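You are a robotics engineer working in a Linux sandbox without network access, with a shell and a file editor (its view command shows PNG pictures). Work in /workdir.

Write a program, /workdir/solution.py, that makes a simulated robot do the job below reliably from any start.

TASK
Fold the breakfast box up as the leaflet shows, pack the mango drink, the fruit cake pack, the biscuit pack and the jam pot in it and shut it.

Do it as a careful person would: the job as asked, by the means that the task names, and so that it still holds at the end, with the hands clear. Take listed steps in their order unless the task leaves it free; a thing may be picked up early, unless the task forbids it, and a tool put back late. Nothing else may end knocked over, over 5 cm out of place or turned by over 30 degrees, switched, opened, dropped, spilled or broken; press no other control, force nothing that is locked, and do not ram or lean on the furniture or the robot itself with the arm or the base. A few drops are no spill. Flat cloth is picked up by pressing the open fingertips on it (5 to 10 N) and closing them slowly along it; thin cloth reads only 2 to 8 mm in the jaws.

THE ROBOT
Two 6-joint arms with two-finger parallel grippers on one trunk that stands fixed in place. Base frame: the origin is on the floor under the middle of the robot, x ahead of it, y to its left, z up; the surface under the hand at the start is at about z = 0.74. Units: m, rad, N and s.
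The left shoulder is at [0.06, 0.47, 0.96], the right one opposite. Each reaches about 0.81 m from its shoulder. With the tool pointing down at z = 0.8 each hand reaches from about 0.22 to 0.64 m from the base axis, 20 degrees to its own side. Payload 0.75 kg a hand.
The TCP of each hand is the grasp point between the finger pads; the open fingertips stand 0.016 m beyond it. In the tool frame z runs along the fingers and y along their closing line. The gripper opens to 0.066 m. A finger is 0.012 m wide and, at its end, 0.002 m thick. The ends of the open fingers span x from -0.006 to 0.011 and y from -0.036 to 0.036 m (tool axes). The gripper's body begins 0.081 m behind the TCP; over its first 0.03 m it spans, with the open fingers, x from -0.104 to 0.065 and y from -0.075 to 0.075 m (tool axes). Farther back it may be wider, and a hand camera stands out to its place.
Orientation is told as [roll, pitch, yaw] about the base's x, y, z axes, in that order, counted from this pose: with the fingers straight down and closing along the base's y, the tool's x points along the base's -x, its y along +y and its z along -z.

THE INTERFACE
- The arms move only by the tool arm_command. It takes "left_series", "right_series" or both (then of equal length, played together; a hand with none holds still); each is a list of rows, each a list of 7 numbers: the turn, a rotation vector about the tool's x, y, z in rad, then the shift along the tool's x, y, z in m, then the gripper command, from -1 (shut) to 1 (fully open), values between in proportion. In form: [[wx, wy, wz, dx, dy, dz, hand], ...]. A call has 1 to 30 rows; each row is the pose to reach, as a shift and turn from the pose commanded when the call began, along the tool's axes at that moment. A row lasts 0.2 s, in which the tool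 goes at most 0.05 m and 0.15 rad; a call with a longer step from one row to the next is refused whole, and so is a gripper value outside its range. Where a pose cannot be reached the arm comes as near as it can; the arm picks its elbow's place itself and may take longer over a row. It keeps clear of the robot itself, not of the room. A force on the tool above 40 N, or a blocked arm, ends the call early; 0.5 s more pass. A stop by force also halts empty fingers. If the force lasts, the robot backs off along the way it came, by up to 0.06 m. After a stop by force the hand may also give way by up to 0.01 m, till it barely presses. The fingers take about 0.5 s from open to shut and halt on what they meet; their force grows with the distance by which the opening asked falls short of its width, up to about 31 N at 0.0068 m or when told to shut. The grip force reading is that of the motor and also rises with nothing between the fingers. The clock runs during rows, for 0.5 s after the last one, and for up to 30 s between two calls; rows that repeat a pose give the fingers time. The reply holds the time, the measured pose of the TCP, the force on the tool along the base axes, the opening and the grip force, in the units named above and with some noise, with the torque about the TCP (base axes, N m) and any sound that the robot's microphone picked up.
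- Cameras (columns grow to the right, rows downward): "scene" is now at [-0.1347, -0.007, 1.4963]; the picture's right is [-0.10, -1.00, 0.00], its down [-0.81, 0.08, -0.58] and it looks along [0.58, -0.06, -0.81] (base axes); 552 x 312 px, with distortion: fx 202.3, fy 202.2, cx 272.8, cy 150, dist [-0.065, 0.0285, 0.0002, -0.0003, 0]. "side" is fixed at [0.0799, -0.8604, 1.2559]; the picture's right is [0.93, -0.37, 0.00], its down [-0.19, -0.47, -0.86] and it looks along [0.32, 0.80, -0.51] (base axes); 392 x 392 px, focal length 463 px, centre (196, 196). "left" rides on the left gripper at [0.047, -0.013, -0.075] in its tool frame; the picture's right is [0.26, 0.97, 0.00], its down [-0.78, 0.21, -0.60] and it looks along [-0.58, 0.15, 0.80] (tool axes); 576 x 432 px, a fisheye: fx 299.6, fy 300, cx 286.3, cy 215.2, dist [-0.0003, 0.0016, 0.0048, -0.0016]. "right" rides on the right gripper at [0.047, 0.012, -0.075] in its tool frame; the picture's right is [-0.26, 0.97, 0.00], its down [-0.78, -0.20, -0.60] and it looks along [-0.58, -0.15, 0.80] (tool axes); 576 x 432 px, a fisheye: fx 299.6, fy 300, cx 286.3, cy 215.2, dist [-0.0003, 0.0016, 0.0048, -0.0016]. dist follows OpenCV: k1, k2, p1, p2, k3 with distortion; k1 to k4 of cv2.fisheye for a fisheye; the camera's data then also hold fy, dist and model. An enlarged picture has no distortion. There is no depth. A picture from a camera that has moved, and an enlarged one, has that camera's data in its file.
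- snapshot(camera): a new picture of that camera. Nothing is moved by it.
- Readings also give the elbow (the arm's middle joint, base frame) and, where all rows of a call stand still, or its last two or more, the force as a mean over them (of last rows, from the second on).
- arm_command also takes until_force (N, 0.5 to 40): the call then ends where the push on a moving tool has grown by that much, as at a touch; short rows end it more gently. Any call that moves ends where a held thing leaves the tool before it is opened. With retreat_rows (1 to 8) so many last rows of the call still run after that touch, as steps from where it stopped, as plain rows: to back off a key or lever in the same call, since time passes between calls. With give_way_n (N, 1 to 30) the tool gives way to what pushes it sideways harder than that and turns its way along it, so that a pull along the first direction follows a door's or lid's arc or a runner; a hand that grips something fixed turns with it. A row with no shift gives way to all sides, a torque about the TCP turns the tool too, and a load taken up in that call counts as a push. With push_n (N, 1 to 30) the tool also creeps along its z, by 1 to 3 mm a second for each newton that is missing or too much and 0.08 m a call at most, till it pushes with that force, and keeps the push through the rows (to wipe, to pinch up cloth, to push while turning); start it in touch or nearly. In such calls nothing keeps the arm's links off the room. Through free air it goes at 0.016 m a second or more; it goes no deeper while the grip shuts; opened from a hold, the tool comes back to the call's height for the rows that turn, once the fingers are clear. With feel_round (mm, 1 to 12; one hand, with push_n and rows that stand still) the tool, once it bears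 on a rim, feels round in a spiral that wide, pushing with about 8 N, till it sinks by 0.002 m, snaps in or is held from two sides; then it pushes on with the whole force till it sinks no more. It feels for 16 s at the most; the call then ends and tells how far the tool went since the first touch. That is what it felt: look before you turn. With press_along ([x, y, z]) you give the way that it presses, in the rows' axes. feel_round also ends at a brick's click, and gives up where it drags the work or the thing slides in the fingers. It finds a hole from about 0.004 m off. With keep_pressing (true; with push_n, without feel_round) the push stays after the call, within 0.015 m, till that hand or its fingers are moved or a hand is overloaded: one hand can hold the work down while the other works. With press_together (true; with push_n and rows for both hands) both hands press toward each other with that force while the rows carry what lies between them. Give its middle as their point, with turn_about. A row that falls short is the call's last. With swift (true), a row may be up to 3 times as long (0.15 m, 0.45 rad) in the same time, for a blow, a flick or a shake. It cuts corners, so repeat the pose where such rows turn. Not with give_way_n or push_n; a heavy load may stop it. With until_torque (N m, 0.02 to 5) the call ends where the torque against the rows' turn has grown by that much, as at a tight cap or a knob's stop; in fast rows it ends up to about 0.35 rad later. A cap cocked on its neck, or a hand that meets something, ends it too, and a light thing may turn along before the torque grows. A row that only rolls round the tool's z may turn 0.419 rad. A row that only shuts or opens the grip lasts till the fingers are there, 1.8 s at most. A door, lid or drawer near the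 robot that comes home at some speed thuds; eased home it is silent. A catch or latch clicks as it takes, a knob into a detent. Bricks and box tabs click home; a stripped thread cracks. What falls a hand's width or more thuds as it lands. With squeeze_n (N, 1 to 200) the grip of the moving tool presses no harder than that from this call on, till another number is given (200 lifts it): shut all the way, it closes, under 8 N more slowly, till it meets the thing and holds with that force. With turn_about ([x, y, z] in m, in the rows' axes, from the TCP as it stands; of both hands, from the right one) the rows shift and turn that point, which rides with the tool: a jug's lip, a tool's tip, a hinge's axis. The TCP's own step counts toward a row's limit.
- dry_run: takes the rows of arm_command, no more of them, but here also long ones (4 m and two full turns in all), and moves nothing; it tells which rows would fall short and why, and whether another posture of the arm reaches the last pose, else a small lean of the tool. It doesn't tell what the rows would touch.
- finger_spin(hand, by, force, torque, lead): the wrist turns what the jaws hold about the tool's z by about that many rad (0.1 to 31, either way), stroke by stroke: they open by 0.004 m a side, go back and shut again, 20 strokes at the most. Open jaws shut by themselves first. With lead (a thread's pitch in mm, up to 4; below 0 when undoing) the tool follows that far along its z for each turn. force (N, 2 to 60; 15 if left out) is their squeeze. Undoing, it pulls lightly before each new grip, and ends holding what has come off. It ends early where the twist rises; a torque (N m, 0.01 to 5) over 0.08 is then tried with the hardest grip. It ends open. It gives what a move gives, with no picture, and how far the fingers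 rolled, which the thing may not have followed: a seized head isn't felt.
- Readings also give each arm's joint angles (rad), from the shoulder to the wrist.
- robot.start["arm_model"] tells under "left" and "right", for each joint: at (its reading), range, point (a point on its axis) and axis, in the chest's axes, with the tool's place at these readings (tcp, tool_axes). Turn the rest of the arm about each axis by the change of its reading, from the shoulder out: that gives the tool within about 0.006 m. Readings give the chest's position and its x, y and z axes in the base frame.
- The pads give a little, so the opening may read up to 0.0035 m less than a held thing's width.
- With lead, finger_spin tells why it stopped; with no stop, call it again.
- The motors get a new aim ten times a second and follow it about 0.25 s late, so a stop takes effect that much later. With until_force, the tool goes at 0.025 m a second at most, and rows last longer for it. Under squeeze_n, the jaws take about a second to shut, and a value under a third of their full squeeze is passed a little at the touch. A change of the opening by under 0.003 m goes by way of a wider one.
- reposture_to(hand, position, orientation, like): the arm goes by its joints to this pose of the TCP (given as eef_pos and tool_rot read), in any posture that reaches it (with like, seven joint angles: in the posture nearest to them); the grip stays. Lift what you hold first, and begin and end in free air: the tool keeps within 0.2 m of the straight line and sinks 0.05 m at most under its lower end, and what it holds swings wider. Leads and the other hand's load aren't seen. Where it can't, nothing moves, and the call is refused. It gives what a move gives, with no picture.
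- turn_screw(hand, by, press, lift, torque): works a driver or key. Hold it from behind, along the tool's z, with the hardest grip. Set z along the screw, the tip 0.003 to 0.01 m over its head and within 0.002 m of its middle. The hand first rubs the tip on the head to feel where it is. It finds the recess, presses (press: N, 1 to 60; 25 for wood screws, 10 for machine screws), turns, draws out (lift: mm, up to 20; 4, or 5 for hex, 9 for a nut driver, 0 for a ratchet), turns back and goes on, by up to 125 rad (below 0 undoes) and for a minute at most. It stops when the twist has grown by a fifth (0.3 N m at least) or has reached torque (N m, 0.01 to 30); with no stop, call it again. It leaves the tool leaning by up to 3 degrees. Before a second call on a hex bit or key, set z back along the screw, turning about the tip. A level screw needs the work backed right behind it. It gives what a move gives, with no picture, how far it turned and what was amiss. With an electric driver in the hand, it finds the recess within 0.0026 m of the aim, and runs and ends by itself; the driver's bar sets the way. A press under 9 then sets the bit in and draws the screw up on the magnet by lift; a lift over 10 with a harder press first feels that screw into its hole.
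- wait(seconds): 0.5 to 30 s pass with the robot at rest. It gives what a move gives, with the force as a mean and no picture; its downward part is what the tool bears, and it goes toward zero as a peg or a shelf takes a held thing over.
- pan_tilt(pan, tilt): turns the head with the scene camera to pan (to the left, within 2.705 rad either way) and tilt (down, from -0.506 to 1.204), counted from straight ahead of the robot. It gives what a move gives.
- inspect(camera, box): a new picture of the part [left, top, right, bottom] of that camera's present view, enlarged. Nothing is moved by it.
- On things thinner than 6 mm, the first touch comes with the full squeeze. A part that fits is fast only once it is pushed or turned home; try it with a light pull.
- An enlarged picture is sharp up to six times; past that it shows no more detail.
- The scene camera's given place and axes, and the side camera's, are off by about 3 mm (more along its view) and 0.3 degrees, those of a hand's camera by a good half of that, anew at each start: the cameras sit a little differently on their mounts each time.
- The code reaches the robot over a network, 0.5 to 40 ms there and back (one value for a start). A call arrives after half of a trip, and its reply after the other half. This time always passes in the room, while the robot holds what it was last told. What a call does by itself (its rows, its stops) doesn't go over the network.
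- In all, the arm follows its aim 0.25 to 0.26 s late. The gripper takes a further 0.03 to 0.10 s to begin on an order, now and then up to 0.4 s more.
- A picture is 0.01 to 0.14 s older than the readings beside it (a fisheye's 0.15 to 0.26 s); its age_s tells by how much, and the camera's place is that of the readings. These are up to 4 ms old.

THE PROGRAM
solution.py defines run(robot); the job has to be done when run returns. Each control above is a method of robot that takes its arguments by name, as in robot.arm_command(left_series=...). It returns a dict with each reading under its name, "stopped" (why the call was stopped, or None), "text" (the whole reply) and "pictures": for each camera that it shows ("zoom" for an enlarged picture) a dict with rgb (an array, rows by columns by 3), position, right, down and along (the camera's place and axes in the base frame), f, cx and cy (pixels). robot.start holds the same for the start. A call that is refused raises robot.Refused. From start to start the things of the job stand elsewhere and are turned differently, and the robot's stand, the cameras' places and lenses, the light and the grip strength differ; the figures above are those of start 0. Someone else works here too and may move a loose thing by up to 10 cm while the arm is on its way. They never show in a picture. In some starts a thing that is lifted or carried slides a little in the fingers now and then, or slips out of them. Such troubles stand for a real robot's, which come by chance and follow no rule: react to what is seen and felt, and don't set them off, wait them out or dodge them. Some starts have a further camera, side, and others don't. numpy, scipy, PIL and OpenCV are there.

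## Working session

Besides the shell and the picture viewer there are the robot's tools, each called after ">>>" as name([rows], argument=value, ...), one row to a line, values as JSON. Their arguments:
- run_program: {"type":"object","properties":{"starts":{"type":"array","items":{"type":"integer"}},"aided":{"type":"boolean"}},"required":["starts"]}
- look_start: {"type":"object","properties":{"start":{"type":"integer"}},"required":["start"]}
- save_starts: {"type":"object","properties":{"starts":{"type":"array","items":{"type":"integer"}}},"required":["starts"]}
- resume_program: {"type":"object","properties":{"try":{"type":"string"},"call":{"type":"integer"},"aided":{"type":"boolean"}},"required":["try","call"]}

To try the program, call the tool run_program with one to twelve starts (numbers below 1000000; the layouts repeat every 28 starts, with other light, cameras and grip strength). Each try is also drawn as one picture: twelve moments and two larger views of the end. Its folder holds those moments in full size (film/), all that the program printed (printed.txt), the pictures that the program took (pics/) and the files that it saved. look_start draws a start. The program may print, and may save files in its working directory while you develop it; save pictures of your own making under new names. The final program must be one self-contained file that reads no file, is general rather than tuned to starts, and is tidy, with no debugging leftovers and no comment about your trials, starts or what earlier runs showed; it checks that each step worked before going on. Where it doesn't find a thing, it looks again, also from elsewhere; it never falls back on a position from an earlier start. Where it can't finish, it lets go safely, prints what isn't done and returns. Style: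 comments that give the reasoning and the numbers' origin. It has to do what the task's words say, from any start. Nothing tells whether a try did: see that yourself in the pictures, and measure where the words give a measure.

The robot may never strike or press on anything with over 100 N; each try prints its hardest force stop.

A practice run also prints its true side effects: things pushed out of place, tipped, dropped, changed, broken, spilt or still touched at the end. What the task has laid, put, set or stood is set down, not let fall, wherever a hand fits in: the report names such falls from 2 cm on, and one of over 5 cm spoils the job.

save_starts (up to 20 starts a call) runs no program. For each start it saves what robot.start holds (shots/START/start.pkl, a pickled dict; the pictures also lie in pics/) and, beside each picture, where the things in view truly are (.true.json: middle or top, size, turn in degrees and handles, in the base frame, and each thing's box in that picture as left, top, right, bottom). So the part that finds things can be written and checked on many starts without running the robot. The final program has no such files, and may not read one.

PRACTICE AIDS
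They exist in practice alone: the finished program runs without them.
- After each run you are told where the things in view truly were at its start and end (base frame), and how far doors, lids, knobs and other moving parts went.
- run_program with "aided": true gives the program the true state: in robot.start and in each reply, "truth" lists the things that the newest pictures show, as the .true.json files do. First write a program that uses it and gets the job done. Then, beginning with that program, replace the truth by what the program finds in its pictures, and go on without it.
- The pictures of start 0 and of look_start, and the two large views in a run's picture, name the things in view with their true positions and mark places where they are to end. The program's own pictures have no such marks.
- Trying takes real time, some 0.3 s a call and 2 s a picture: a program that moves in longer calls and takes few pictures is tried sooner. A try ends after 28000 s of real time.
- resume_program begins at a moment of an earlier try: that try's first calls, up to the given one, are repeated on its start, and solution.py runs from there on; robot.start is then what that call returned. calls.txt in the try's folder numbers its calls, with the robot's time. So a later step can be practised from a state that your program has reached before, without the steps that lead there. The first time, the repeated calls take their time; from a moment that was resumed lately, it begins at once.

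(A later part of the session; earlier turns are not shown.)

```bash
cd /workdir && cat src/a_motion.py src/b_box.py
```

```text
import re

import numpy as np
import cv2
from scipy.optimize import least_squares
from scipy.spatial.transform import Rotation as Rot

DOWN = np.diag([-1.0, 1.0, -1.0])
UP = np.array([0.0, 0.0, 1.0])
JOINTS = [0, 1, 3, 4, 5, 6]
TIP = np.array([0.002, 0.0, 0.016])
UPPER, BEND, FORE, HAND = np.hypot(0.3, 0.05955), np.arctan2(0.05955, 0.3), 0.3, 0.2
Q_LOW = np.array([-2.9, -1.7, 0.5, -2.9, 0.25, -2.9])
Q_HIGH = np.array([2.9, 1.12, 2.95, 2.9, 2.08, 2.9])
STIFF = np.array([250.0, 265.0, 227.0, 78.0, 70.0, 10.0])


def unit(v):
    v = np.asarray(v, float)
    return v / np.linalg.norm(v)


def turn(axis, angle):
    x, y, z = axis
    k = np.array([[0, -z, y], [z, 0, -x], [-y, x, 0]], float)
    return np.eye(3) + np.sin(angle) * k + (1 - np.cos(angle)) * k @ k


def rotvec(R):
    return Rot.from_matrix(R).as_rotvec()


def rotmat(w):
    return Rot.from_rotvec(w).as_matrix()


def tool_axes(along, closing):
    z = unit(along)
    y = unit(closing - z * np.dot(closing, z))
    return np.column_stack([np.cross(y, z), y, z])


class Failed(Exception):
    pass


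class Slipped(Failed):
    pass


class Arm:
    def __init__(self, name, reply):
        self.name = name
        self.side = 1 if name == 'left' else -1
        self.shoulder = np.array([0.06, 0.47 * self.side, 0.96])
        self.offset = np.zeros(6)
        self.read(reply)
        self.cmd = self.fk(self.q - np.eye(6)[1] * 0.012)
        self.aim_q = self.q.copy()
        self.slack = np.zeros(6)
        self.trim = np.zeros(6)
        self.push = np.zeros(3)
        self.gap = 0.066
        self.aim = (self.p + self.R @ TIP, self.R)

    def read(self, reply):
        n = self.name
        self.q = self.ik(np.array(reply[n + '_eef_pos']),
                         Rot.from_euler('xyz', reply[n + '_tool_rot']).as_matrix() @ DOWN)
        self.p, self.R = self.fk(self.q + self.offset)
        self.force = np.array(reply[n + '_contact_force'])
        self.opening = reply[n + '_finger_gap']
        self.tip = self.p + self.R @ TIP

    def fk(self, q):
        s = -self.side
        A = turn(UP, s * q[0])
        reach = UPPER * np.sin(q[1] + BEND) + FORE * np.sin(q[1] + q[2])
        rise = UPPER * np.cos(q[1] + BEND) + FORE * np.cos(q[1] + q[2])
        R = A @ turn((0, 1, 0), q[1] + q[2]) @ turn(UP, s * q[3]) @ turn((0, 1, 0), q[4]) @ turn(UP, s * q[5])
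        return self.shoulder + A @ [reach, 0, rise] + HAND * R[:, 2], R

    def ik(self, p, R):
        s = -self.side
        w = p - HAND * R[:, 2] - self.shoulder
        heading, d = np.arctan2(w[1], w[0]), np.linalg.norm(w)
        elbow = np.arccos(np.clip((d * d - UPPER ** 2 - FORE ** 2) / (2 * UPPER * FORE), -1, 1))
        lean = np.arccos(w[2] / d) - np.arctan2(FORE * np.sin(elbow), UPPER + FORE * np.cos(elbow))
        W = (turn(UP, heading) @ turn((0, 1, 0), lean + elbow)).T @ R
        return np.array([s * heading, lean - BEND, elbow + BEND, s * np.arctan2(W[1, 2], W[0, 2]),
                         np.arccos(np.clip(W[2, 2], -1, 1)), s * np.arctan2(W[2, 1], -W[2, 0])])

    def jacobian(self, q):
        p, R = self.fk(q)
        moved = [self.fk(q + d) for d in np.eye(6) * 1e-6]
        return np.array([np.r_[p2 - p + (R2 - R) @ TIP, rotvec(R2 @ R.T)] for p2, R2 in moved]).T / 1e-6

    def lead(self, q):
        a, b = UPPER * np.sin(q[1] + BEND), FORE * np.sin(q[1] + q[2])
        sag = np.array([0, 68 * a + 52 * b - 5, 16 - 52 * a - 28 * b, 0, 34 * a + 11 * b - 9, 0])
        band = np.array([3, 9 + 26 * a + 20 * b, 7, 3, 4.5, 3])
        return (band * self.slack - sag) / 1000 + self.trim

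    def halt(self, forget):
        """After a stop the robot aims at where the arm is."""
        self.slack = np.zeros(6)
        self.cmd = self.fk(self.q + self.lead(self.q))
        if forget:
            self.aim, self.aim_q, self.push = (self.tip, self.R), self.q, np.zeros(3)

    def joints_for(self, tip, R):
        return self.ik(tip - R @ TIP, R) - self.offset

    def margin(self, tip, R):
        q = self.joints_for(tip, R)
        return min((q - Q_LOW).min(), (Q_HIGH - q).min())


class Body:
    def __init__(self, robot):
        self.robot = robot
        self.reply = robot.start
        self.arms = [Arm(n, robot.start) for n in ('left', 'right')]
        self.left, self.right = self.arms
        self.astray = False

    def call(self, name, **args):
        self.reply = getattr(self.robot, name)(**args)
        for arm in self.arms:
            arm.read(self.reply)
        return self.reply

    def reset(self, arm, tip, R):
        q = arm.joints_for(tip, R)
        p, R = arm.fk(q)
        self.call('reposture_to', hand=arm.name, position=p.tolist(),
                  orientation=Rot.from_matrix(R @ DOWN).as_euler('xyz').tolist(), like=np.insert(q, 2, 0).tolist())
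        arm.cmd, arm.aim, arm.aim_q = (p, R), (arm.tip, arm.R), arm.q

    def move(self, paths, step=0.035, swing=0.11, hold=0, carrying=False, **options):
        """paths: {arm: [(tip, R, gap[, push]), ...]}"""
        rows = {arm: [] for arm in paths}
        last = {arm: (*arm.aim, arm.gap, arm.push) for arm in paths}
        for k in range(max(map(len, paths.values()))):
            goal = {arm: (*path[min(k, len(path) - 1)], np.zeros(3))[:4] for arm, path in paths.items()}
            n = 1
            for arm, (p, R, _, push) in goal.items():
                p0, R0, _, push0 = last[arm]
                ramp = np.linalg.norm(push - push0) / 10
                n = max(n, np.linalg.norm(p - p0) / step + ramp, np.linalg.norm(rotvec(R0.T @ R)) / swing + ramp)
            n = int(np.ceil(n - 1e-6))
            for arm, (p, R, gap, push) in goal.items():
                p0, R0, _, push0 = last[arm]
                w = rotvec(R0.T @ R)
                rows[arm] += [(p0 + (p - p0) * u, R0 @ rotmat(w * u), gap, push0 + (push - push0) * u)
                              for u in np.arange(1, n + 1) / n]
            last = goal
        for arm in rows:
            rows[arm] += rows[arm][-1:] * hold
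            for p, R, *_ in rows[arm]:
                if arm.margin(p, R) < 0:
                    raise Failed(f'the {arm.name} hand cannot reach {p} {arm.joints_for(p, R)}')
        orders = []
        for row in zip(*rows.values()):
            orders.append({arm: (*arm.cmd, arm.gap) for arm in self.arms})
            for arm, (tip, R, gap, push) in zip(rows, row):
                q = arm.joints_for(tip, R)
                arm.slack = np.clip(arm.slack + (q - arm.aim_q) / 0.001, -1, 1)
                arm.aim, arm.aim_q, arm.gap, arm.push = (tip, R), q, gap, push
                orders[-1][arm] = *arm.fk(q + arm.lead(q) + arm.jacobian(q)[:3].T @ push / STIFF), gap
        moving = list(rows)
        while orders:
            done = self.send(moving, orders, options)
            stopped = self.reply['stopped'] or next((key for key in self.reply if 'out of reach' in key), None)
            if stopped:
                moving, self.astray = self.arms, True
                harmless = 'left the tool' in stopped and not carrying
                for arm in self.arms:
                    arm.halt(forget=not harmless)
                if not harmless:
                    raise (Slipped if 'left the tool' in stopped else Failed)(stopped.split(';')[0])
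                row = re.search(r'row (\d+)', stopped)
                done = done[:int(row.group(1))] if row else done
                orders = orders[min(done[-1], len(orders) - 1):]
            else:
                orders = orders[done[-1] + 1:]
        return self.reply

    def send(self, arms, orders, options):
        """Plays as many of the orders as fit one call; returns which order each of its rows belongs to."""
        series, belongs = {arm: [] for arm in arms}, []
        origin = {arm: arm.cmd for arm in arms}
        for k, order in enumerate(orders):
            steps = {arm: (order[arm][0] - arm.cmd[0], rotvec(arm.cmd[1].T @ order[arm][1])) for arm in arms}
            n = 1 + int(max(max(np.linalg.norm(shift) / 0.048, np.linalg.norm(w) / 0.135) for shift, w in steps.values()))
            if belongs and len(belongs) + n > 20:
                break
            belongs += [k] * n
            for arm, (shift, w) in steps.items():
                (p0, R0), (p, R), grip = origin[arm], arm.cmd, float(np.clip(order[arm][2] / 0.033 - 1, -1, 1))
                series[arm] += [[*rotvec(R0.T @ R @ rotmat(w * u)).tolist(), *(R0.T @ (p + shift * u - p0)).tolist(), grip]
                                for u in np.arange(1, n + 1) / n]
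                arm.cmd = order[arm][:2]
        self.call('arm_command', **{arm.name + '_series': rows for arm, rows in series.items()}, **options)
        return belongs


TABLE = 0.74
CARD = 3.0


def whole(half):
    return half + [(-x, y) for x, y in half[::-1]]


def mirrored(outline, sx, sy=1):
    return [(sx * x, sy * y) for x, y in outline]


# name: parent, a point of the crease, the way from the crease to the free edge, outline
PANELS = {
    'base': (None, (0, 0), (0, 1), whole([(96.5, -91.5), (96.5, 91.5)])),
    'front': ('base', (0, -91.5), (0, -1), whole([(96.5, -142.5), (96.5, -91.5)])),
    'top': ('front', (0, -142.5), (0, -1), whole([(92.5, -149.5), (92.5, -142.5)])),
    'inner': ('top', (0, -149.5), (0, -1),
              whole([(35, -197), (37, -199.7), (69, -199.7), (71, -197), (90, -197), (92.5, -149.5)])),
    'back': ('base', (0, 91.5), (0, 1), whole([(96.5, 91.5), (96.5, 142.7)])),
    'lid': ('back', (0, 142.7), (0, 1), whole([(92, 142.7), (92, 315.6)])),
    'flap': ('lid', (0, 315.6), (0, 1), whole([(86, 315.6), (75, 356)])),
}
EAR = [(98.5, 88), (145, 88), (145, 127), (134, 146), (98.5, 146)]
WING = [(92, 148), (99, 150), (108, 155.5), (117, 165), (134, 194), (134, 290), (92, 306)]
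SIDES = {'near': 1, 'far': -1}
for _name, _s in SIDES.items():
    PANELS[_name + ' side'] = ('base', (96.5 * _s, 0), (_s, 0),
                               mirrored([(96.5, -88), (146.5, -88), (146.5, 88), (96.5, 88)], _s))
    PANELS[_name + ' back ear'] = (_name + ' side', (0, 88), (0, 1), mirrored(EAR, _s))
    PANELS[_name + ' front ear'] = (_name + ' side', (0, -88), (0, -1), mirrored(EAR, _s, -1))
    PANELS[_name + ' wing'] = ('lid', (92 * _s, 0), (_s, 0), mirrored(WING, _s))


def dotted(outline, pitch=7.0):
    """The corners of an outline and points between them; also which are no corners."""
    points, plain = [], []
    for a, b in zip(outline, outline[1:] + outline[:1]):
        n = int(np.hypot(b[0] - a[0], b[1] - a[1]) / pitch) + 1
        points += list(np.linspace(a, b, n, endpoint=False))
        plain += [False] + [True] * (n - 1)
    return np.array(points), np.array(plain)


RIMS = {name: dotted(panel[3]) for name, panel in PANELS.items()}


class Box:
    def __init__(self):
        self.pose = np.zeros(3)
        self.angles = dict.fromkeys(PANELS, 0.0)
        self.mirror = 1

    def axes(self):
        return turn(UP, self.pose[2]) * [self.mirror, 1, 1]

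    def point(self, mm, pose=None):
        x, y, yaw = self.pose if pose is None else pose
        return np.multiply(mm, [self.mirror, 1, 1]) @ turn(UP, yaw).T / 1000 + [x, y, TABLE]

    def local(self, point):
        return (np.asarray(point) - [*self.pose[:2], TABLE]) @ self.axes() * 1000

    def folded(self, name, mm, **angles):
        """Where a point of the flat blank is with the creases as they are, or as given."""
        p = np.asarray(mm, float)
        while name != 'base':
            parent, (x, y), (u, v), _ = PANELS[name]
            crease = np.array([x, y, CARD / 2])
            p = (p - crease) @ turn((v, -u, 0), np.radians(angles.get(name, self.angles[name]))).T + crease
            name = parent
        return p

    def underside(self, name, spot, **angles):
        """A spot on the face of a panel that lay on the table, and the way into the card there."""
        point, above = self.folded(name, [(*spot, 0), (*spot, 1)], **angles)
        return point, above - point

    def rims(self):
        """The outline of each face of each panel, in the base frame."""
        return [self.point(self.folded(name, np.c_[points, np.full(len(points), z)]))
                for name, (points, _) in RIMS.items() for z in (0, CARD)]
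```

```bash
cd /workdir && cat src/c_sight.py src/d_items.py src/e_job.py
```

```text
def ramp(x, zero, one):
    return np.clip((x - zero) / (one - zero), 0, 1)


def sample(image, uv):
    uv = np.asarray(uv, np.float32)
    return cv2.remap(image, uv[..., 0], uv[..., 1], cv2.INTER_LINEAR)


def silhouette(outlines, shape):
    mask = np.zeros(shape, np.uint8)
    for uv in outlines:
        cv2.fillPoly(mask, [np.round(np.clip(uv, -3000, 3000) * 16).astype(np.int32)], 1, shift=4)
    return mask


def table_grid(x0, x1, y0, y1, pitch, z=TABLE):
    x, y = np.meshgrid(np.arange(x0, x1, pitch), np.arange(y0, y1, pitch))
    return np.stack([x, y, np.full_like(x, z)], -1)


class View:
    def __init__(self, picture, mount, arm=None):
        self.picture, self.mount, self.arm = picture, mount, arm
        self.play = np.zeros(6)
        self.told = (np.array(picture['position']),
                     np.column_stack([picture['right'], picture['down'], picture['along']]))
        if arm:
            self.q = arm.q.copy()
            p, R = arm.fk(self.q)
            self.told = R.T @ (self.told[0] - p), R.T @ self.told[1]
        rgb = cv2.GaussianBlur(np.asarray(picture['rgb'], np.float32), (0, 0), 0.8)
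        self.shape = rgb.shape[:2]
        seen = sample(rgb, self.project(table_grid(0.25, 0.61, -0.55, 0.55, 0.006))).reshape(-1, 3)
        seen = seen[seen.min(1) > 0]
        if len(seen) < 50:
            seen = rgb.reshape(-1, 3)
        white = np.median(seen[seen[:, 2] >= 0.85 * np.percentile(seen[:, 2], 95)], 0)
        self.rgb = r, g, b = np.moveaxis((rgb + 2) / (white + 2), -1, 0)
        self.red, self.yellow = np.log(r / g), np.log(g / b)
        warm = self.red + self.yellow
        self.tint = r - b
        self.card = (ramp(warm, 0.2, 0.35) * ramp(warm, 1.1, 0.9) * ramp(self.red, 0.45, 0.35)
                     * ramp(self.yellow, 0.08, 0.16) * ramp(r, 0.2, 0.3))
        self.table = ramp(np.hypot(self.red, self.yellow), 0.22, 0.12) * ramp(g, 0.42, 0.55)

    def pose(self):
        p, R = self.told
        if self.arm:
            p0, R0 = self.arm.fk(self.q + self.arm.offset)
            p, R = p0 + R0 @ p, R0 @ R
        error = self.mount + self.play
        return p + R @ error[:3], R @ rotmat(error[3:])

    def project(self, points):
        p, R = self.pose()
        x, y, z = np.moveaxis((points - p) @ R, -1, 0)
        pic = self.picture
        if pic.get('model') == 'fisheye':
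            r = np.hypot(x, y) + 1e-12
            t = np.minimum(np.arctan2(r, z), 1.5)
            scale = t * np.polyval([*pic['dist'][::-1], 1], t * t) / r
            a, b = x * scale, y * scale
        else:
            a, b = x / np.maximum(z, 1e-3), y / np.maximum(z, 1e-3)
            if pic.get('model') == 'radial':
                k1, k2, p1, p2, k3 = pic['dist']
                r2 = a * a + b * b
                scale = np.polyval([k3, k2, k1, 1], r2)
                a, b = (a * scale + 2 * p1 * a * b + p2 * (r2 + 2 * a * a),
                        b * scale + p1 * (r2 + 2 * b * b) + 2 * p2 * a * b)
        return np.stack([pic['cx'] + pic['f'] * a, pic['cy'] + pic.get('fy', pic['f']) * b], -1)

    def shadow(self, points, z=TABLE):
        """Where the lines of sight through these points meet a level plane."""
        eye = self.pose()[0]
        return (eye + (points - eye) * ((z - eye[2]) / (points[..., 2:] - eye[2])))[..., :2]

    def agreement(self, box):
        mask = silhouette([self.project(rim) for rim in box.rims()], self.shape)
        return float((self.card - self.table)[mask > 0].sum())

    def edges(self, box, reach):
        """Pairs points of the box's silhouette with the nearest change from card to table."""
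        outlines = [self.project(rim) for rim in box.rims()]
        mask = silhouette(outlines, self.shape).astype(np.float32)
        along = np.concatenate([np.roll(uv, -1, 0) - np.roll(uv, 1, 0) for uv in outlines])
        twin = np.concatenate([outlines[k ^ 1] for k in range(len(outlines))])
        plain = np.concatenate([np.tile(flags, 2) for _, flags in RIMS.values()])
        uv = np.concatenate(outlines)
        normal = along[:, ::-1] * [1, -1] / (np.linalg.norm(along, axis=1, keepdims=True) + 1e-9)
        cover = sample(mask, uv[:, None] + normal[:, None] * np.array([-5, -2.5, 2.5, 5])[:, None]) @ [1, 1, -1, -1]
        normal *= np.sign(cover)[:, None]
        inside = (uv > 6).all(1) & (uv < np.array(self.shape[::-1]) - 7).all(1)
        index = np.flatnonzero(plain & inside & (abs(cover) > 1.7) & (((uv - twin) * normal).sum(1) >= 0))
        if not len(index):
            return index, uv[index], normal[index]
        steps = np.arange(-reach - 5, reach + 6)
        line = uv[index, None] + normal[index, None] * steps[:, None]
        card, table, tint = (sample(image, line) for image in (self.card, self.table, self.tint))
        n = 2 * reach + 1
        score = sum(card[:, k:k + n] for k in range(5)) * sum(table[:, k:k + n] for k in range(6, 11)) / 25
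        best = np.argmax(score * (1 - 0.3 * abs(steps[5:-5]) / reach), 1)
        near = np.take_along_axis(tint, best[:, None] + np.arange(11), 1)
        on, off = near[:, :2].mean(1), near[:, -2:].mean(1)
        share = np.clip((near[:, 2:-2] - off[:, None]) / np.maximum(on - off, 0.02)[:, None], 0, 1)
        found = uv[index] + normal[index] * (best - reach + share.sum(1) - 3.5)[:, None]
        good = score[np.arange(len(best)), best] > 0.5
        return index[good], found[good], normal[index][good]


def fit(box, views, unknowns, reaches):
    """unknowns: (container, key, spread) - each is changed in place, held near its value by its spread."""
    spread = np.array([s for _, _, s in unknowns])
    moved = np.zeros(len(unknowns))
    for reach in reaches:
        pairs = [view.edges(box, reach) for view in views]

        def misfit():
            points = np.concatenate(box.rims())
            return np.concatenate([((view.project(points[index]) - found) * normal).sum(1)
                                   for view, (index, found, normal) in zip(views, pairs)])

        r = misfit()
        if len(r) < 12:
            return 0, np.inf
        J = []
        for holder, key, s in unknowns:
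            holder[key] += s * 1e-3
            J.append((misfit() - r) / 1e-3)
            holder[key] -= s * 1e-3
        J, step = np.array(J).T, np.zeros(len(unknowns))
        for _ in range(5):
            weight = 0.2 / (1 + ((r + J @ step) / (0.15 * reach)) ** 2)
            step = np.linalg.solve(J.T @ (J * weight[:, None]) + np.eye(len(step)), -J.T @ (weight * r) - moved)
        moved += step
        for (holder, key, _), change in zip(unknowns, step * spread):
            holder[key] += change
    left = abs(r + J @ step)
    return int((left < 1.5).sum()), float(np.median(left))


def search_box(box, view, yaws):
    """Slides the box's silhouette over the whole table for the place with most card and least table in it."""
    pitch, half = 0.005, 0.55
    grid = table_grid(0.2 - half, 0.65 + half, -0.35 - half, 0.35 + half, pitch)
    evidence = sample(view.card - view.table, view.project(grid))
    evidence[(grid[..., 0] < 0.15) | (grid[..., 0] > 0.8)] = 0
    size, best = int(2 * half / pitch), (-np.inf, None)
    for yaw in yaws:
        box.pose[2] = yaw
        shape = silhouette([(view.shadow(rim) - box.pose[:2] + half) / pitch for rim in box.rims()], (size, size))
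        _, score, _, (i, j) = cv2.minMaxLoc(cv2.matchTemplate(evidence, shape.astype(np.float32), cv2.TM_CCORR))
        best = max(best, (score / shape.sum(), (*(grid[j, i, :2] + half), yaw)))
    box.pose[:] = best[1]
    return best[0]


def block(length, width, height):
    return np.array([(x * length / 2, y * width / 2, z * height) for x in (-1, 1) for y in (-1, 1) for z in (0, 1)])


def pack_shapes(length, width, height):
    return [(size, block(*size)) for size in ((length, width, height), (length, height, width))]


def pot_shapes(across, height, lid):
    ring = [(across / 2 * np.cos(a), across / 2 * np.sin(a)) for a in np.radians(np.arange(0, 360, 15))]
    return [((across, across, height), np.array([(x, y, z) for x, y in ring for z in (height - lid, height)])),
            ((height, across, across),
             np.array([(x, y, z + across / 2) for y, z in ring for x in (height / 2 - lid, height / 2)]))]


COMPASS = np.array([(np.cos(a), np.sin(a)) for a in np.radians(np.arange(0, 360, 10))])


class Item:
    def __init__(self, name, shapes, colour, squeeze):
        self.name, self.shapes, self.colour, self.squeeze = name, shapes, colour, squeeze
        self.size = shapes[0][0]
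        self.pose = None

    def corners(self):
        return block(*self.size) @ turn(UP, self.pose[2]).T / 1000 + [*self.pose[:2], TABLE]

    def sightings(self, view, area):
        """For each patch of this item's colour: (misfit in mm, pose, size as it lies)."""
        grid = table_grid(*area, 0.001)
        uv = view.project(grid)
        red, yellow, light = (sample(image, uv) for image in (view.red, view.yellow, view.rgb.max(0)))
        mask = (self.colour(red, yellow) & (light > 0.2)).astype(np.uint8)
        mask = cv2.morphologyEx(mask, cv2.MORPH_OPEN, np.ones((3, 3), np.uint8))
        count, labels = cv2.connectedComponents(cv2.dilate(mask, np.ones((9, 9), np.uint8)))
        hidden = cv2.dilate(cv2.erode(((light < 0.36) & (labels == 0)).astype(np.uint8), np.ones((5, 5), np.uint8)),
                            np.ones((19, 19), np.uint8))
        found = []
        for k in range(1, count):
            patch = (labels == k) & (mask > 0)
            if not 300 < patch.sum() < 30000:
                continue
            points = grid[patch][:, :2]
            reach = points @ COMPASS.T
            extent, cut = reach.max(0), hidden[patch][reach.argmax(0)] > 0
            pixel = 1000 * np.linalg.norm(grid[patch].mean(0) - view.pose()[0]) / view.picture['f']
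            for order, (size, shape) in enumerate(self.shapes):
                def misfit(pose):
                    corners = shape @ turn(UP, pose[2]).T / 1000 + [*pose[:2], TABLE]
                    over = ((view.shadow(corners) @ COMPASS.T).max(0) - extent) * 1000 + pose[3] * pixel
                    return np.r_[np.where(cut & (over > 0), 0.1 * over, over), 4 * (pose[3] - 1.3)]

                best = min((least_squares(misfit, [*points.mean(0), yaw, 1], x_scale=[0.01, 0.01, 0.3, 1], ftol=1e-4)
                            for yaw in np.arange(0, 6.2, 1.05)), key=lambda result: result.cost)
                found.append((np.sqrt(np.mean(best.fun ** 2)) + 0.7 * order + 4 * cut.mean(), tuple(best.x[:3]), size))
        return sorted(found)


def orange(red, yellow):
    return (red > 0.3) & (yellow > 0.52) & (red > 0.31 * yellow)


def wine(red, yellow):
    return (red > 0.3) & (yellow < 0.6 * red)


def blue(red, yellow):
    return (red < -0.16) & (yellow < -0.16)


def gold(red, yellow):
    return (yellow > 0.45) & (abs(red) < 0.12 + 0.14 * yellow)


def breakfast():
    return [Item('mango drink', pack_shapes(84, 46, 33), orange, 20),
            Item('fruit cake pack', pack_shapes(80, 50, 32), wine, 5),
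            Item('biscuit pack', pack_shapes(75, 45, 26), blue, 6),
            Item('jam pot', pot_shapes(43, 35, 8), gold, 20)]


def hand(heading, lean_x=0.0, lean_y=0.0):
    """Tool axes: fingers down, the camera's side toward heading, the wrist leant toward x and y (all in degrees)."""
    c, s = np.cos(np.radians(heading)), np.sin(np.radians(heading))
    return rotmat(np.radians([-lean_y, lean_x, 0])) @ np.array([[c, s, 0], [s, -c, 0], [0, 0, -1]])


OPEN = 66.0
SCENE_SPREAD = [0.003, 0.003, 0.005, 0.005, 0.005, 0.005]
MOUNT_SPREAD = [0.0017, 0.0017, 0.0025, 0.003, 0.003, 0.003]
JOINT_SPREAD = [0.012, 0.008, 0.012, 0.025, 0.03, 0.05]
PLAY_SPREAD = [0.0006, 0.0006, 0.0006, 0.002, 0.002, 0.002]


def loose(values, spreads):
    return [(values, k, spread) for k, spread in enumerate(spreads)]


class Bench(Body):
    def __init__(self, robot):
        super().__init__(robot)
        self.box = Box()
        self.items = breakfast()
        self.mounts = {name: np.zeros(6) for name in ('scene', 'left', 'right')}
        self.scene = None
        self.fore, self.rear = self.arms

    def free(self, arm, x, y, z, heading=180, lean_x=0, lean_y=0, gap=OPEN):
        """A waypoint in the base frame, given for the left arm and mirrored for the right one."""
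        s = arm.side
        return np.array([x, y * s, z]), hand(heading * s, lean_x, lean_y * s), gap / 1000

    def at(self, mm, R, gap=0.0, spot=(0, 0, 0), push=(0, 0, 0)):
        """A waypoint in the box's frame for a spot of the hand (tool axes, from between the fingertips)."""
        B = self.box.axes()
        return self.box.point(mm - R @ spot), B @ R * [1, self.box.mirror, 1], gap / 1000, B @ push

    def where(self, arm, spot=(0, 0, 0)):
        return self.box.local(arm.tip + arm.R @ np.multiply(spot, [1, self.box.mirror, 1]) / 1000)

    def raised(self, arm, z):
        tip, R = arm.aim
        return np.array([*tip[:2], max(tip[2], TABLE + z / 1000)]), R, arm.gap

    def travel(self, goals, height=90):
        """Up, across and down to each hand's first waypoint, then on through its others."""
        paths = {}
        for arm, path in goals.items():
            start, (tip, R, gap) = self.raised(arm, height), path[0][:3]
            end = np.array([*tip[:2], max(tip[2], TABLE + height / 1000)])
            q0, q1 = arm.joints_for(*start[:2]), arm.joints_for(end, R)
            across = [(start[0] + (end - start[0]) * u, arm.fk(q0 + (q1 - q0) * u + arm.offset)[1], gap)
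                      for u in (0.25, 0.5, 0.75, 1)]
            paths[arm] = [start] + across + path
        self.move(paths)

    def parked(self, arm):
        return [self.free(arm, 0.36, 0.45, 0.93)]

    def park(self, *arms):
        self.travel({arm: self.parked(arm) for arm in arms or self.arms})

    def hand_view(self, arm):
        return View(self.robot.snapshot(camera=arm.name)['pictures'][arm.name], self.mounts[arm.name], arm)

    def head_view(self, points):
        uv = self.scene.project(points)
        limit = np.array(self.scene.shape[::-1]) - 1.0
        frame = np.r_[np.clip(uv.min(0) - 8, 0, limit - 20), np.clip(uv.max(0) + 8, 20, limit)]
        return View(self.robot.inspect(camera='scene', box=frame.tolist())['pictures']['zoom'], self.mounts['scene'])

    def box_view(self):
        return self.head_view(np.concatenate(self.box.rims()))

    def look_around(self):
        self.scene = View(self.robot.snapshot(camera='scene')['pictures']['scene'], self.mounts['scene'])
        return self.scene

    def box_unknowns(self):
        return loose(self.box.pose, (0.03, 0.03, 0.15))

    def find_blank(self):
        self.park()
        self.call('pan_tilt', pan=0.0, tilt=0.95)
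        self.call('wait', seconds=0.5)
        self.box.pose[:] = 0.4, 0, 0
        if search_box(self.box, self.look_around(), np.radians(np.arange(0, 360, 6))) < 0.5:
            raise Failed('the flat box is not to be seen')
        fit(self.box, [self.scene], self.box_unknowns(), (6, 4, 3))
        if np.cos(self.box.pose[2]) > 0:
            self.box.mirror, self.fore, self.rear = -1, self.right, self.left

    def calibrate(self):
        views = [self.box_view()]
        for pose in ((0.47, 0.25, 0.87, 110, 15, 0), (0.42, 0.17, 0.85, 90, 0, 20), (0.34, 0.19, 0.86, 100, -8, -12),
                     (0.33, 0.14, 0.85, 175, -12, 5), (0.43, 0.15, 0.87, 235, 5, 12)):
            self.move({arm: [self.free(arm, *pose)] for arm in self.arms}, hold=2)
            views += [self.hand_view(arm) for arm in self.arms]
        views.append(self.box_view())
        unknowns = self.box_unknowns() + loose(self.mounts['scene'], SCENE_SPREAD)
        for arm in self.arms:
            unknowns += loose(arm.offset, JOINT_SPREAD) + loose(self.mounts[arm.name], MOUNT_SPREAD)
        for view in views[1:-1]:
            unknowns += loose(view.play, PLAY_SPREAD)
        count, error = fit(self.box, views, unknowns, (45, 45, 30, 20, 12, 8, 6, 5, 5))
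        print('calibrated', count, round(error, 2))
        for arm in self.arms:
            arm.read(self.reply)
            p, R = arm.fk(arm.aim_q + arm.offset)
            arm.aim = p + R @ TIP, R

    def locate(self, *arms, creases=()):
        views = [self.box_view()] + [self.hand_view(arm) for arm in arms]
        unknowns = self.box_unknowns()
        fit(self.box, views[:1], unknowns, (20, 12, 8))
        unknowns += [(self.box.angles, name, 15.0) for name in creases]
        if arms:
            unknowns += loose(views[0].play, [0.002] * 2 + [0.001] * 3 + [0.01])
        return fit(self.box, views, unknowns, (20, 12, 8, 5, 5))
```

```bash
cd /workdir && cat src/f_fold.py; cat dev/ex.py dev/e10.py dev/e12.py mk.sh last.sh dev/harness.py
```

```text
HEEL = (-5, 0, 0)
X, Y = np.eye(3)[:2]


def spin(axis, degrees):
    return turn(axis, np.radians(degrees))


class Folder(Bench):
    def way(self, arm):
        """Toward this arm's shoulder along the box's y."""
        return 1 if arm is self.rear else -1

    def pressing(self, arm, x, y, z=CARD, force=0, heading=-85, lean=-25):
        heading *= self.way(arm)
        R = hand(heading) @ spin(Y, -lean)
        return self.at((x, y, z), R, 0, HEEL, -UP * force)

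    def hold(self, arm, x, y, force, standby=0, **style):
        other = self.other(arm)
        self.travel({arm: [self.pressing(arm, x, y, z, f, **style) for z, f in ((12, 0), (CARD, 0), (CARD, force))],
                     other: [self.at((0, 260 * self.way(other), 100), hand(standby))]})

    def slide(self, x, y, turned, spots):
        """Drags the box under two fingertips till its base's middle is x ahead and y toward its front."""
        box = self.box
        goal = np.array([x, y * box.mirror, np.radians(90 + (90 + turned) * box.mirror)])
        goal[2] += np.round((box.pose[2] - goal[2]) / (2 * np.pi)) * 2 * np.pi

        def finger(arm, spot, pose, force=0, up=0):
            tip = box.point((*spot, CARD + up), pose)
            return tip, hand(105 * arm.side, -5, 8 * arm.side), 0.0, -UP * force

        def ease(arm, spot):
            ends = [finger(arm, spot, pose) for pose in (box.pose, goal)]
            backed = ends[0][0][0] - box.point((0, 70, 0))[0]
            return min(0.15, 10 * backed + 0.1, 2 * (0.58 - ends[0][0][0]), *(arm.margin(*end[:2]) for end in ends)) + abs(spot[1]) / 1e4 - abs(spot[0]) / 1e5

        for attempt in range(7):
            missing = goal - box.pose
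            print('missing', np.round(missing * [1000, 1000, 57.3]), end=' ')
            if (abs(missing) < [0.005, 0.008, 0.03]).all():
                return
            chosen = {arm: max(((u, v) for u in (-70, -35, 0, 35) for v in spots if v * self.way(arm) > 0),
                               key=lambda spot: ease(arm, spot)) for arm in self.arms}
            self.travel({arm: [finger(arm, spot, box.pose, force, up) for force, up in ((0, 10), (0, 0), (10, 0))]
                         for arm, spot in chosen.items()}, height=15 if attempt else 90)
            paths = {}
            for arm, spot in chosen.items():
                paths[arm] = [finger(arm, spot, box.pose + missing * u, 10) for u in (0.3, 0.6, 0.9, 1.2)]
                drag = 5 * unit(paths[arm][-1][0] - paths[arm][0][0])
                paths[arm] = [(tip, R, gap, push + drag) for tip, R, gap, push in paths[arm]]
            self.move(paths, step=0.012)
            self.move({arm: [self.raised(arm, 15)] for arm in self.arms})
            search_box(box, self.look_around(), box.pose[2] + missing[2] * np.linspace(0, 1.2, 9))
            self.locate()
        raise Failed('the box does not slide')

    def other(self, arm):
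        return self.fore if arm is self.rear else self.rear

    def lift_edge(self, arm, name, crease, edge, along, heading, push):
        """Raises a flat panel to 72 degrees; returns the spot of the finger that it then leans on."""
        _, hinge, way, _ = PANELS[crease]
        edge, inward = np.array([*edge, 0.0]), -np.array([*way, 0.0])
        radius = np.dot(edge[:2] - hinge, way)
        upright = hand(heading)
        corner, face = upright.T @ (5 * along - 33 * inward), upright.T @ (-33 * inward)

        def axes(lean, pitch, yaw):
            return (spin(np.cross(along, inward), yaw) @ spin(np.cross(inward, UP), lean)
                    @ spin(np.cross(along, UP), pitch) @ upright)

        def walk(depth, z, lean=11, pitch=-3, yaw=12, share=1.0, down=0):
            return self.at(edge + depth * inward + z * UP, axes(lean, pitch, yaw), OPEN, corner,
                           inward * share * (push + attempt) - UP * down)

        for attempt in range(4):
            self.travel({arm: [walk(-7.5, 50, share=0)] * 2}, height=60)
            self.locate(arm)
            self.move({arm: [walk(-7.5, z, share=0) for z in (8, 3)] + [walk(-7.5, 0, share=0, down=3)]})
            self.move({arm: [walk(1, 0, share=0.1, down=4), walk(1, 0, down=3), walk(1, 0, down=2)]}, step=0.005)
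            self.move({arm: [walk(1, 3, pitch=8), walk(1, 5.5, pitch=20)]}, swing=0.06)
            self.move({arm: [walk(1, 5.5, 13, 20, -4), walk(1, 5.5, 22, 20, -8)]}, swing=0.06)
            self.say(arm, 'hooked', corner)
            if (self.where(arm, corner) - edge) @ inward < 0.75 * (push + attempt):
                break
        else:
            raise Failed(f'no finger gets under the edge of the {name}')
        self.move({arm: [walk(1 + radius * (1 - np.cos(a)), radius * np.sin(a), 22, 20, -8)
                         for a in np.radians([14, 21, 28])]}, step=0.004)
        self.say(arm, 'arc', corner)
        path = []
        for angle, over, lean, pitch, share in ((36, 6, 22, 15, 0.8), (46, 12, 22, 10, 0.6), (58, 17, 20, 5, 0.5),
                                                (72, 18, 15, 0, 0.4)):
            R = axes(lean, pitch, -0.4 * pitch)
            tip = self.box.folded(name, edge, **{crease: angle}) + R[:, 2] * over
            path.append(self.at(tip, R, OPEN, face, inward * share * push))
        self.move({arm: path}, step=0.008)
        self.say(arm, 'up', face)
        return face

    def settle(self, arm, rows=0):
        for _ in range(2):
            self.move({arm: [(*arm.aim, arm.gap, arm.push + (arm.aim[0] - arm.tip) * 700)]}, hold=rows)

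    def fold_side(self, side):
        s, name, arm = SIDES[side], side + ' side', self.fore
        y = -62
        self.hold(self.rear, -15, 38, 26, standby=-60 * s)
        face = self.lift_edge(arm, name, name, (146.5 * s, y), -s * Y, -90 * s, 11)

        def behind(angle, radius=38, force=0):
            point, normal = self.box.underside(name, ((96.5 + radius) * s, y), **{name: angle})
            return self.at(point, hand(-90 * s, 0, -12), OPEN, face, normal * force)

        self.move({arm: [behind(92, force=5)]}, step=0.015)
        self.box.angles[name] = 88
        self.locate(creases=[name])
        self.move({arm: [behind(112, force=6), behind(131, force=6)]}, step=0.015)
        self.settle(arm, 10)
        self.say(arm, 'over', face)
        self.move({arm: [behind(95), behind(62), behind(62, 70)]}, step=0.02)
        self.box.angles[name] = 75

    def fold_ear(self, arm, side):
        s, w = SIDES[side], self.way(arm)
        name = side + (' back ear' if arm is self.rear else ' front ear')
        R = self.stirring(arm, s)

        def behind(angle, force=0, up=0):
            point, normal = self.box.underside(name, ((96.5 + 42) * s, (88 + 36) * w), **{name: angle})
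            return self.at(point - 7 * normal + up * UP, R, spot=(0, 0, -12), push=normal * force)

        self.travel({arm: [behind(-25, up=50)] * 2})
        self.locate(arm)
        self.move({arm: [behind(-25)] + [behind(a, 2) for a in range(0, 151, 15)]}, step=0.012)
        self.settle(arm, 10)
        self.say(arm, name)
        self.move({arm: [behind(a) for a in (120, 90, 65)] + [behind(65, up=50)]}, step=0.02)
        self.box.angles.update({name: 86, side + ' side': 67})

    def straighten(self, side):
        s, name, arm = SIDES[side], side + ' side', self.rear

        def behind(angle, up=0, force=0):
            point, normal = self.box.underside(name, (146.5 * s, 76), **{name: angle})
            return self.at(point + 8 * s * X + up * UP, self.stirring(arm, s), spot=(0, 0, -10), push=normal * force)

        self.move({arm: [behind(52, 50), behind(52), behind(70), behind(92, force=3)]}, step=0.02, hold=2)
        self.say(arm, 'straight')
        self.move({arm: [behind(60), behind(60, 40)]})
        self.box.angles[name] = 75

    def stirring(self, arm, s):
        w = self.way(arm)
        return hand(45, 16, 22) if s < 0 < w else hand(30 * w, 0, 17 * w)

    def bracing(self, side, z=CARD, force=0, shut=0.0):
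        s, upright = SIDES[side], hand(-90)
        lean = 12 if s > 0 else 25
        gap = OPEN + shut * (34 * np.cos(np.radians(lean)) + 48.5 * np.sin(np.radians(lean)) - 8 - OPEN)
        return self.at((64 * s, 40, z), spin(Y, -s * lean) @ spin(X, -20) @ upright, gap,
                       upright.T @ (-s * gap / 2, 5, 0), -UP * force)

    def straddle(self, side):
        self.travel({self.rear: [self.bracing(side, 12), self.bracing(side), self.bracing(side, force=22)]}, height=80)

    def brace(self, side):
        self.move({self.rear: [self.bracing(side, force=22, shut=u / 6) for u in range(1, 7) for _ in range(2)]})
        self.box.angles[side + ' side'] = 90
        self.say(self.rear, 'braced')
        self.locate()

    def fold_front(self):
        arm = self.fore
        self.move({arm: [self.raised(arm, 100), self.at((0, -260, 100), hand(0))]})
        self.straddle('far')
        self.brace('far')
        self.lift_edge(arm, 'inner', 'front', (0, -197), X, 0, 9)

        def clamp(front, bend, gap=0):
            point, normal = self.box.underside('inner', (0, y), **{'front': front, 'top': 0, 'inner': 0, crease: bend})
            return self.at(point + normal * max(gap, CARD) / 2, hand(0, 0, front + bend - 90), gap)

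        for crease, y in (('top', -142.5),):
            self.move({arm: [clamp(74, 2, gap) for gap in np.linspace(1000 * arm.gap, 16, 5)]}, step=0.02)
            self.settle(arm)
            self.move({arm: [(*clamp(74, 2, gap)[:3], arm.push) for gap in (11, 6, 0)]}, hold=2)
            self.say(arm, 'clamped')
            self.move({arm: [clamp(*state) for state in ((68, 22), (52, 45), (32, 70), (18, 88), (14, 98))]},
                      step=0.01, swing=0.08, hold=12)
            self.say(arm, 'bent')
            self.move({arm: [clamp(28, 82), clamp(52, 45), clamp(68, 22), clamp(78, 0), clamp(78, 0, 16)]}, step=0.015, hold=1)
            self.say(arm, 'back')
        tip, R = arm.aim
        self.move({arm: [(tip, R, 0.05), (tip - 0.065 * R[:, 2], R, 0.066)]})
        self.box.angles.update(front=33, top=48)

    def roll_front(self):
        arm = self.fore

        def backing(y, z, lean=45, gap=42, force=0):
            return self.at((0, y, z), hand(0, 0, -lean), gap, (0, gap / 2, 0), Y * force)

        def over(bend, force, radius=35):
            lean = np.interp(bend, (90, 160), (35, -10))
            point, _ = self.box.underside('inner', (0, -149.5 - radius), front=90, top=min(bend, 85), inner=max(bend - 85, 0))
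            gap = (point[1] + 92) / np.cos(np.radians(lean))
            return self.at(point, hand(0, 0, -lean), gap, (0, -gap / 2, 0), 10 * Y - force * UP)

        self.travel({arm: [backing(-195, 30)]}, height=100)
        self.locate(creases=['front', 'top'])
        self.move({arm: [backing(y, 42, force=force) for y, force in ((-135, 1), (-116, 2), (-105, 4), (-92, 10))]}, step=0.012)
        self.say(arm, 'backed', (0, 21, 0))
        for row in ((95, 6), (72, 0)):
            self.move({arm: [over(*row)]}, step=0.008, hold=2)
            self.say(arm, row)
        bend = 95
        for _ in range(10):
            self.move({arm: [over(bend + 12, 14)]}, step=0.008, hold=5)
            _, y, z = self.where(arm, (0, -500 * arm.opening, 0))
            bend = 90 + np.degrees(np.arctan2(55 - z, y + 84))
            self.say(arm, round(bend), (0, -500 * arm.opening, 0))
            if bend > 120:
                break
        self.move({arm: [over(145, 3, 38), over(155, 0, 41), over(160, 0, 41)]}, step=0.004, hold=3)
        self.say(arm, 'rolled', (0, -500 * arm.opening, 0))
        self.move({arm: [self.at((0, -86, 14), hand(0, 0, 8), push=4 * UP)]}, hold=5)
        self.say(arm, 'pinched')
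        self.move({arm: [self.at((0, -88, 14), hand(0))]}, hold=5)
        self.say(arm, 'pinched')
        self.move({arm: [self.at((0, -88, z), hand(0), 30) for z in (22, 22, 90)]})

def true_pose(truth):
    T={t['name']:t for t in truth}; b=T['breakfast box']; A=[0j]; Bp=[complex(*b['centre'][:2])]
    for k,c in (('front',-91.5j),('back',91.5j),('sideR',96.5),('sideL',-96.5)):
        if 'breakfast box '+TRUE[k] in T: A.append(c); Bp.append(complex(*T['breakfast box '+TRUE[k]]['pivot'][:2]))
    if all(abs(T.get('breakfast box '+n,{'now':9})['now'])<2 for n in('lid','back wall')):
        for k,c in (('lid',142.7j),('flap',315.6j),('wingR',92+229.4j),('wingL',-92+229.4j)):
            if 'breakfast box '+TRUE[k] in T: A.append(c); Bp.append(complex(*T['breakfast box '+TRUE[k]]['pivot'][:2]))
    A=np.array(A)/1000; Bp=np.array(Bp)
    z=np.sum((Bp-Bp.mean())*np.conj(A-A.mean()))+.003*np.exp(1j*np.radians(b['yaw'])); z/=abs(z); c=Bp.mean()-z*A.mean()
    return c.real,c.imag,float(np.angle(z))
def err(j):
    if 'breakfast box' not in LG.T: return ''
    d=j.box.pose-true_pose([LG.T[n] for n in LG.seen|{'breakfast box'}]); d[2]=(d[2]+np.pi)%(2*np.pi)-np.pi
    return 'err'+str(np.round(d*[1000,1000,57.3],1))+(f" tilt {LG.box()[2]}" if LG.box()[2] else '')
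def show(j,arm=None,tag='',spot=(0,0,0)):
    print(tag,len(LG.log),j.reply['time_s'],*((arm.name[0],np.round(j.where(arm,spot),1),'F',np.round(arm.force@j.box.axes()),round(arm.opening*1000,1)) if arm else ()),LG.ang(),err(j))
def mark(j,tag):
    """a moment to resume from"""
    pickle.dump(({k:v for k,v in j.__dict__.items() if k!='robot'},LG.T,len(LG.log)),open(tag+'.pkl','wb')); print('MARK',tag,len(LG.log),j.reply['time_s'],LG.ang(),err(j))
def restore(cls,robot,src,tag):
    d,T,n=pickle.load(open(f'/workdir/runs/{src}/{tag}.pkl','rb')); j=cls.__new__(cls); j.__dict__.update(d); j.robot=robot
    robot.T={**T,**robot.T}; robot.log=[None]*n
    if type(robot._r).__name__=='Fake': robot._r.fake(j)
    return j
def say(s,arm=None,tag='',spot=(0,0,0)):
    show(s,arm,tag,spot)
    if type(LG._r).__name__!='Fake': pickle.dump(({k:v for k,v in s.__dict__.items() if k!='robot'},LG.T,len(LG.log)),open(f'{len(LG.log)}.pkl','wb'))
Bench.say=say
def experiment(robot):
    j=Folder(robot); j.find_blank(); j.calibrate(); mark(j,'cal')
    for side,x,y,t in (('far',.374,.062,10),('near',.445,.04,0)):
        j.slide(x,y,t,(-175,-117,-60,117,180,240,300,335)); mark(j,'s'+side)
        j.fold_side(side); mark(j,side)
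        j.fold_ear(j.fore,side)
        j.hold(j.fore,-15,-60,12,30); j.fold_ear(j.rear,side); j.straighten(side); mark(j,'e'+side)
    j.hold(j.rear,-15,60,22); j.locate(creases=['far side','near side']); print(j.box.angles['far side'],j.box.angles['near side']); mark(j,'front')
    LG.only=('front','top','inner','sideR','sideL','earFR','earFL'); a=j.fore
    j.fold_front(); mark(j,'bent'); j.roll_front()
    j.move({a:[j.at((0,-88,18),hand(0),30),j.at((0,-88,90),hand(0),30)]}); show(j,a,'rel'); j.box_view(); mark(j,'roll')
def experiment(robot):
    j=restore(Folder,robot,'039_start7','roll'); a=j.fore
    j.move({j.rear:[j.bracing('far',6,0,1)]+[j.bracing('far',6)]*2+[j.bracing('far',90)]}); j.say(a,'free')
    j.box.angles.update(front=90,top=80,inner=100); j.box.angles['near side']=89
    j.travel({a:[j.at((0,-88,90),hand(-90),40)], j.rear:[j.at((0,260,100),hand(0))]}); j.locate(a)
    for f in (0,12,20,28):
        j.move({a:[j.at((0,-88,55),hand(-90),40,push=-f*UP)]},hold=4); j.say(a,f)
    j.move({a:[j.raised(a,90)]}); mark(j,'home')
#!/bin/bash
cd /workdir; cat src/*.py dev/harness.py dev/ex.py "$@" > solution.py
#!/bin/bash
p=$(ls -d /workdir/runs/* | tail -1 | cut -c1-17); for d in $p*; do echo $d; sed 's/  */ /g' $d/dev.txt | cut -c1-${2:-220} | tail -${1:-100}; done

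# ---- development harness ----
import pickle, traceback, os
np.set_printoptions(precision=4, suppress=True, linewidth=220)
TRUE={'front':'front wall','top':'wall top','inner':'inner wall','back':'back wall','lid':'lid','flap':'lid flap','sideR':'right side','sideL':'left side','earBR':'right back ear','earBL':'left back ear','earFR':'right front ear','earFL':'left front ear','wingR':'right lid wing','wingL':'left lid wing'}
class Logged:
    def __init__(s,robot):
        s._r=robot; s.first=s.start=robot.start; s.Refused=robot.Refused; s.log=[]; s.T={}; s.seen=set(); s.note(robot.start); s.keys=None; s.only=None; s.extra=None
    def note(s,r):
        if r.get('truth'):
            s.seen={t['name'] for t in r['truth']}
            for t in r['truth']: s.T[t['name']]=t
    def ang(s,*names): return ' '.join(f"{n}={s.T['breakfast box '+TRUE[n]]['now']}"+('' if 'breakfast box '+TRUE[n] in s.seen else '?') for n in (names or s.only or TRUE) if 'breakfast box '+TRUE[n] in s.T and (names or abs(s.T['breakfast box '+TRUE[n]]['now'])>0.9))
    def box(s): t=s.T['breakfast box']; return t['centre'],t['yaw'],t['tilt']
    def __getattr__(s,n):
        if n.startswith('__'): raise AttributeError(n)
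        f=getattr(s._r,n)
        def g(**a):
            r=f(**a); s.note(r); s.log.append((n,a,r,s.extra() if s.extra else None))
            odd={k:v for k,v in r.items() if k not in s.start and 'joints allow' not in k and 'mean force' not in k and k not in('truth','stops so far')}
            if (odd or r.get('stopped')) and n not in('inspect','snapshot','dry_run'): print('   !!',len(s.log),(r.get('stopped') or '').split(';')[0][11:],{k:v for k,v in odd.items() if 'stopped' not in k} or '')
            return r
        return g
def run(robot):
    global LG
    import sys
    import types
    m=sys.modules['sol']=types.ModuleType('sol')
    for k,v in list(globals().items()):
        if isinstance(v,(type,types.FunctionType)) and getattr(v,'__module__','')==Arm.__init__.__module__: v.__module__='sol'; setattr(m,k,v)
    keep=sys.stdout; sys.stdout=open('dev.txt','w',buffering=1)
    LG=Logged(robot)
    try: experiment(LG)
    except Exception: print(*[f"{f.name}:{f.lineno}" for f in traceback.extract_tb(sys.exc_info()[2])[1:]],"Error",repr(sys.exc_info()[1]))
    finally:
        sys.stdout=keep
        pickle.dump((LG.first,LG.log),open('log.pkl','wb'))
```

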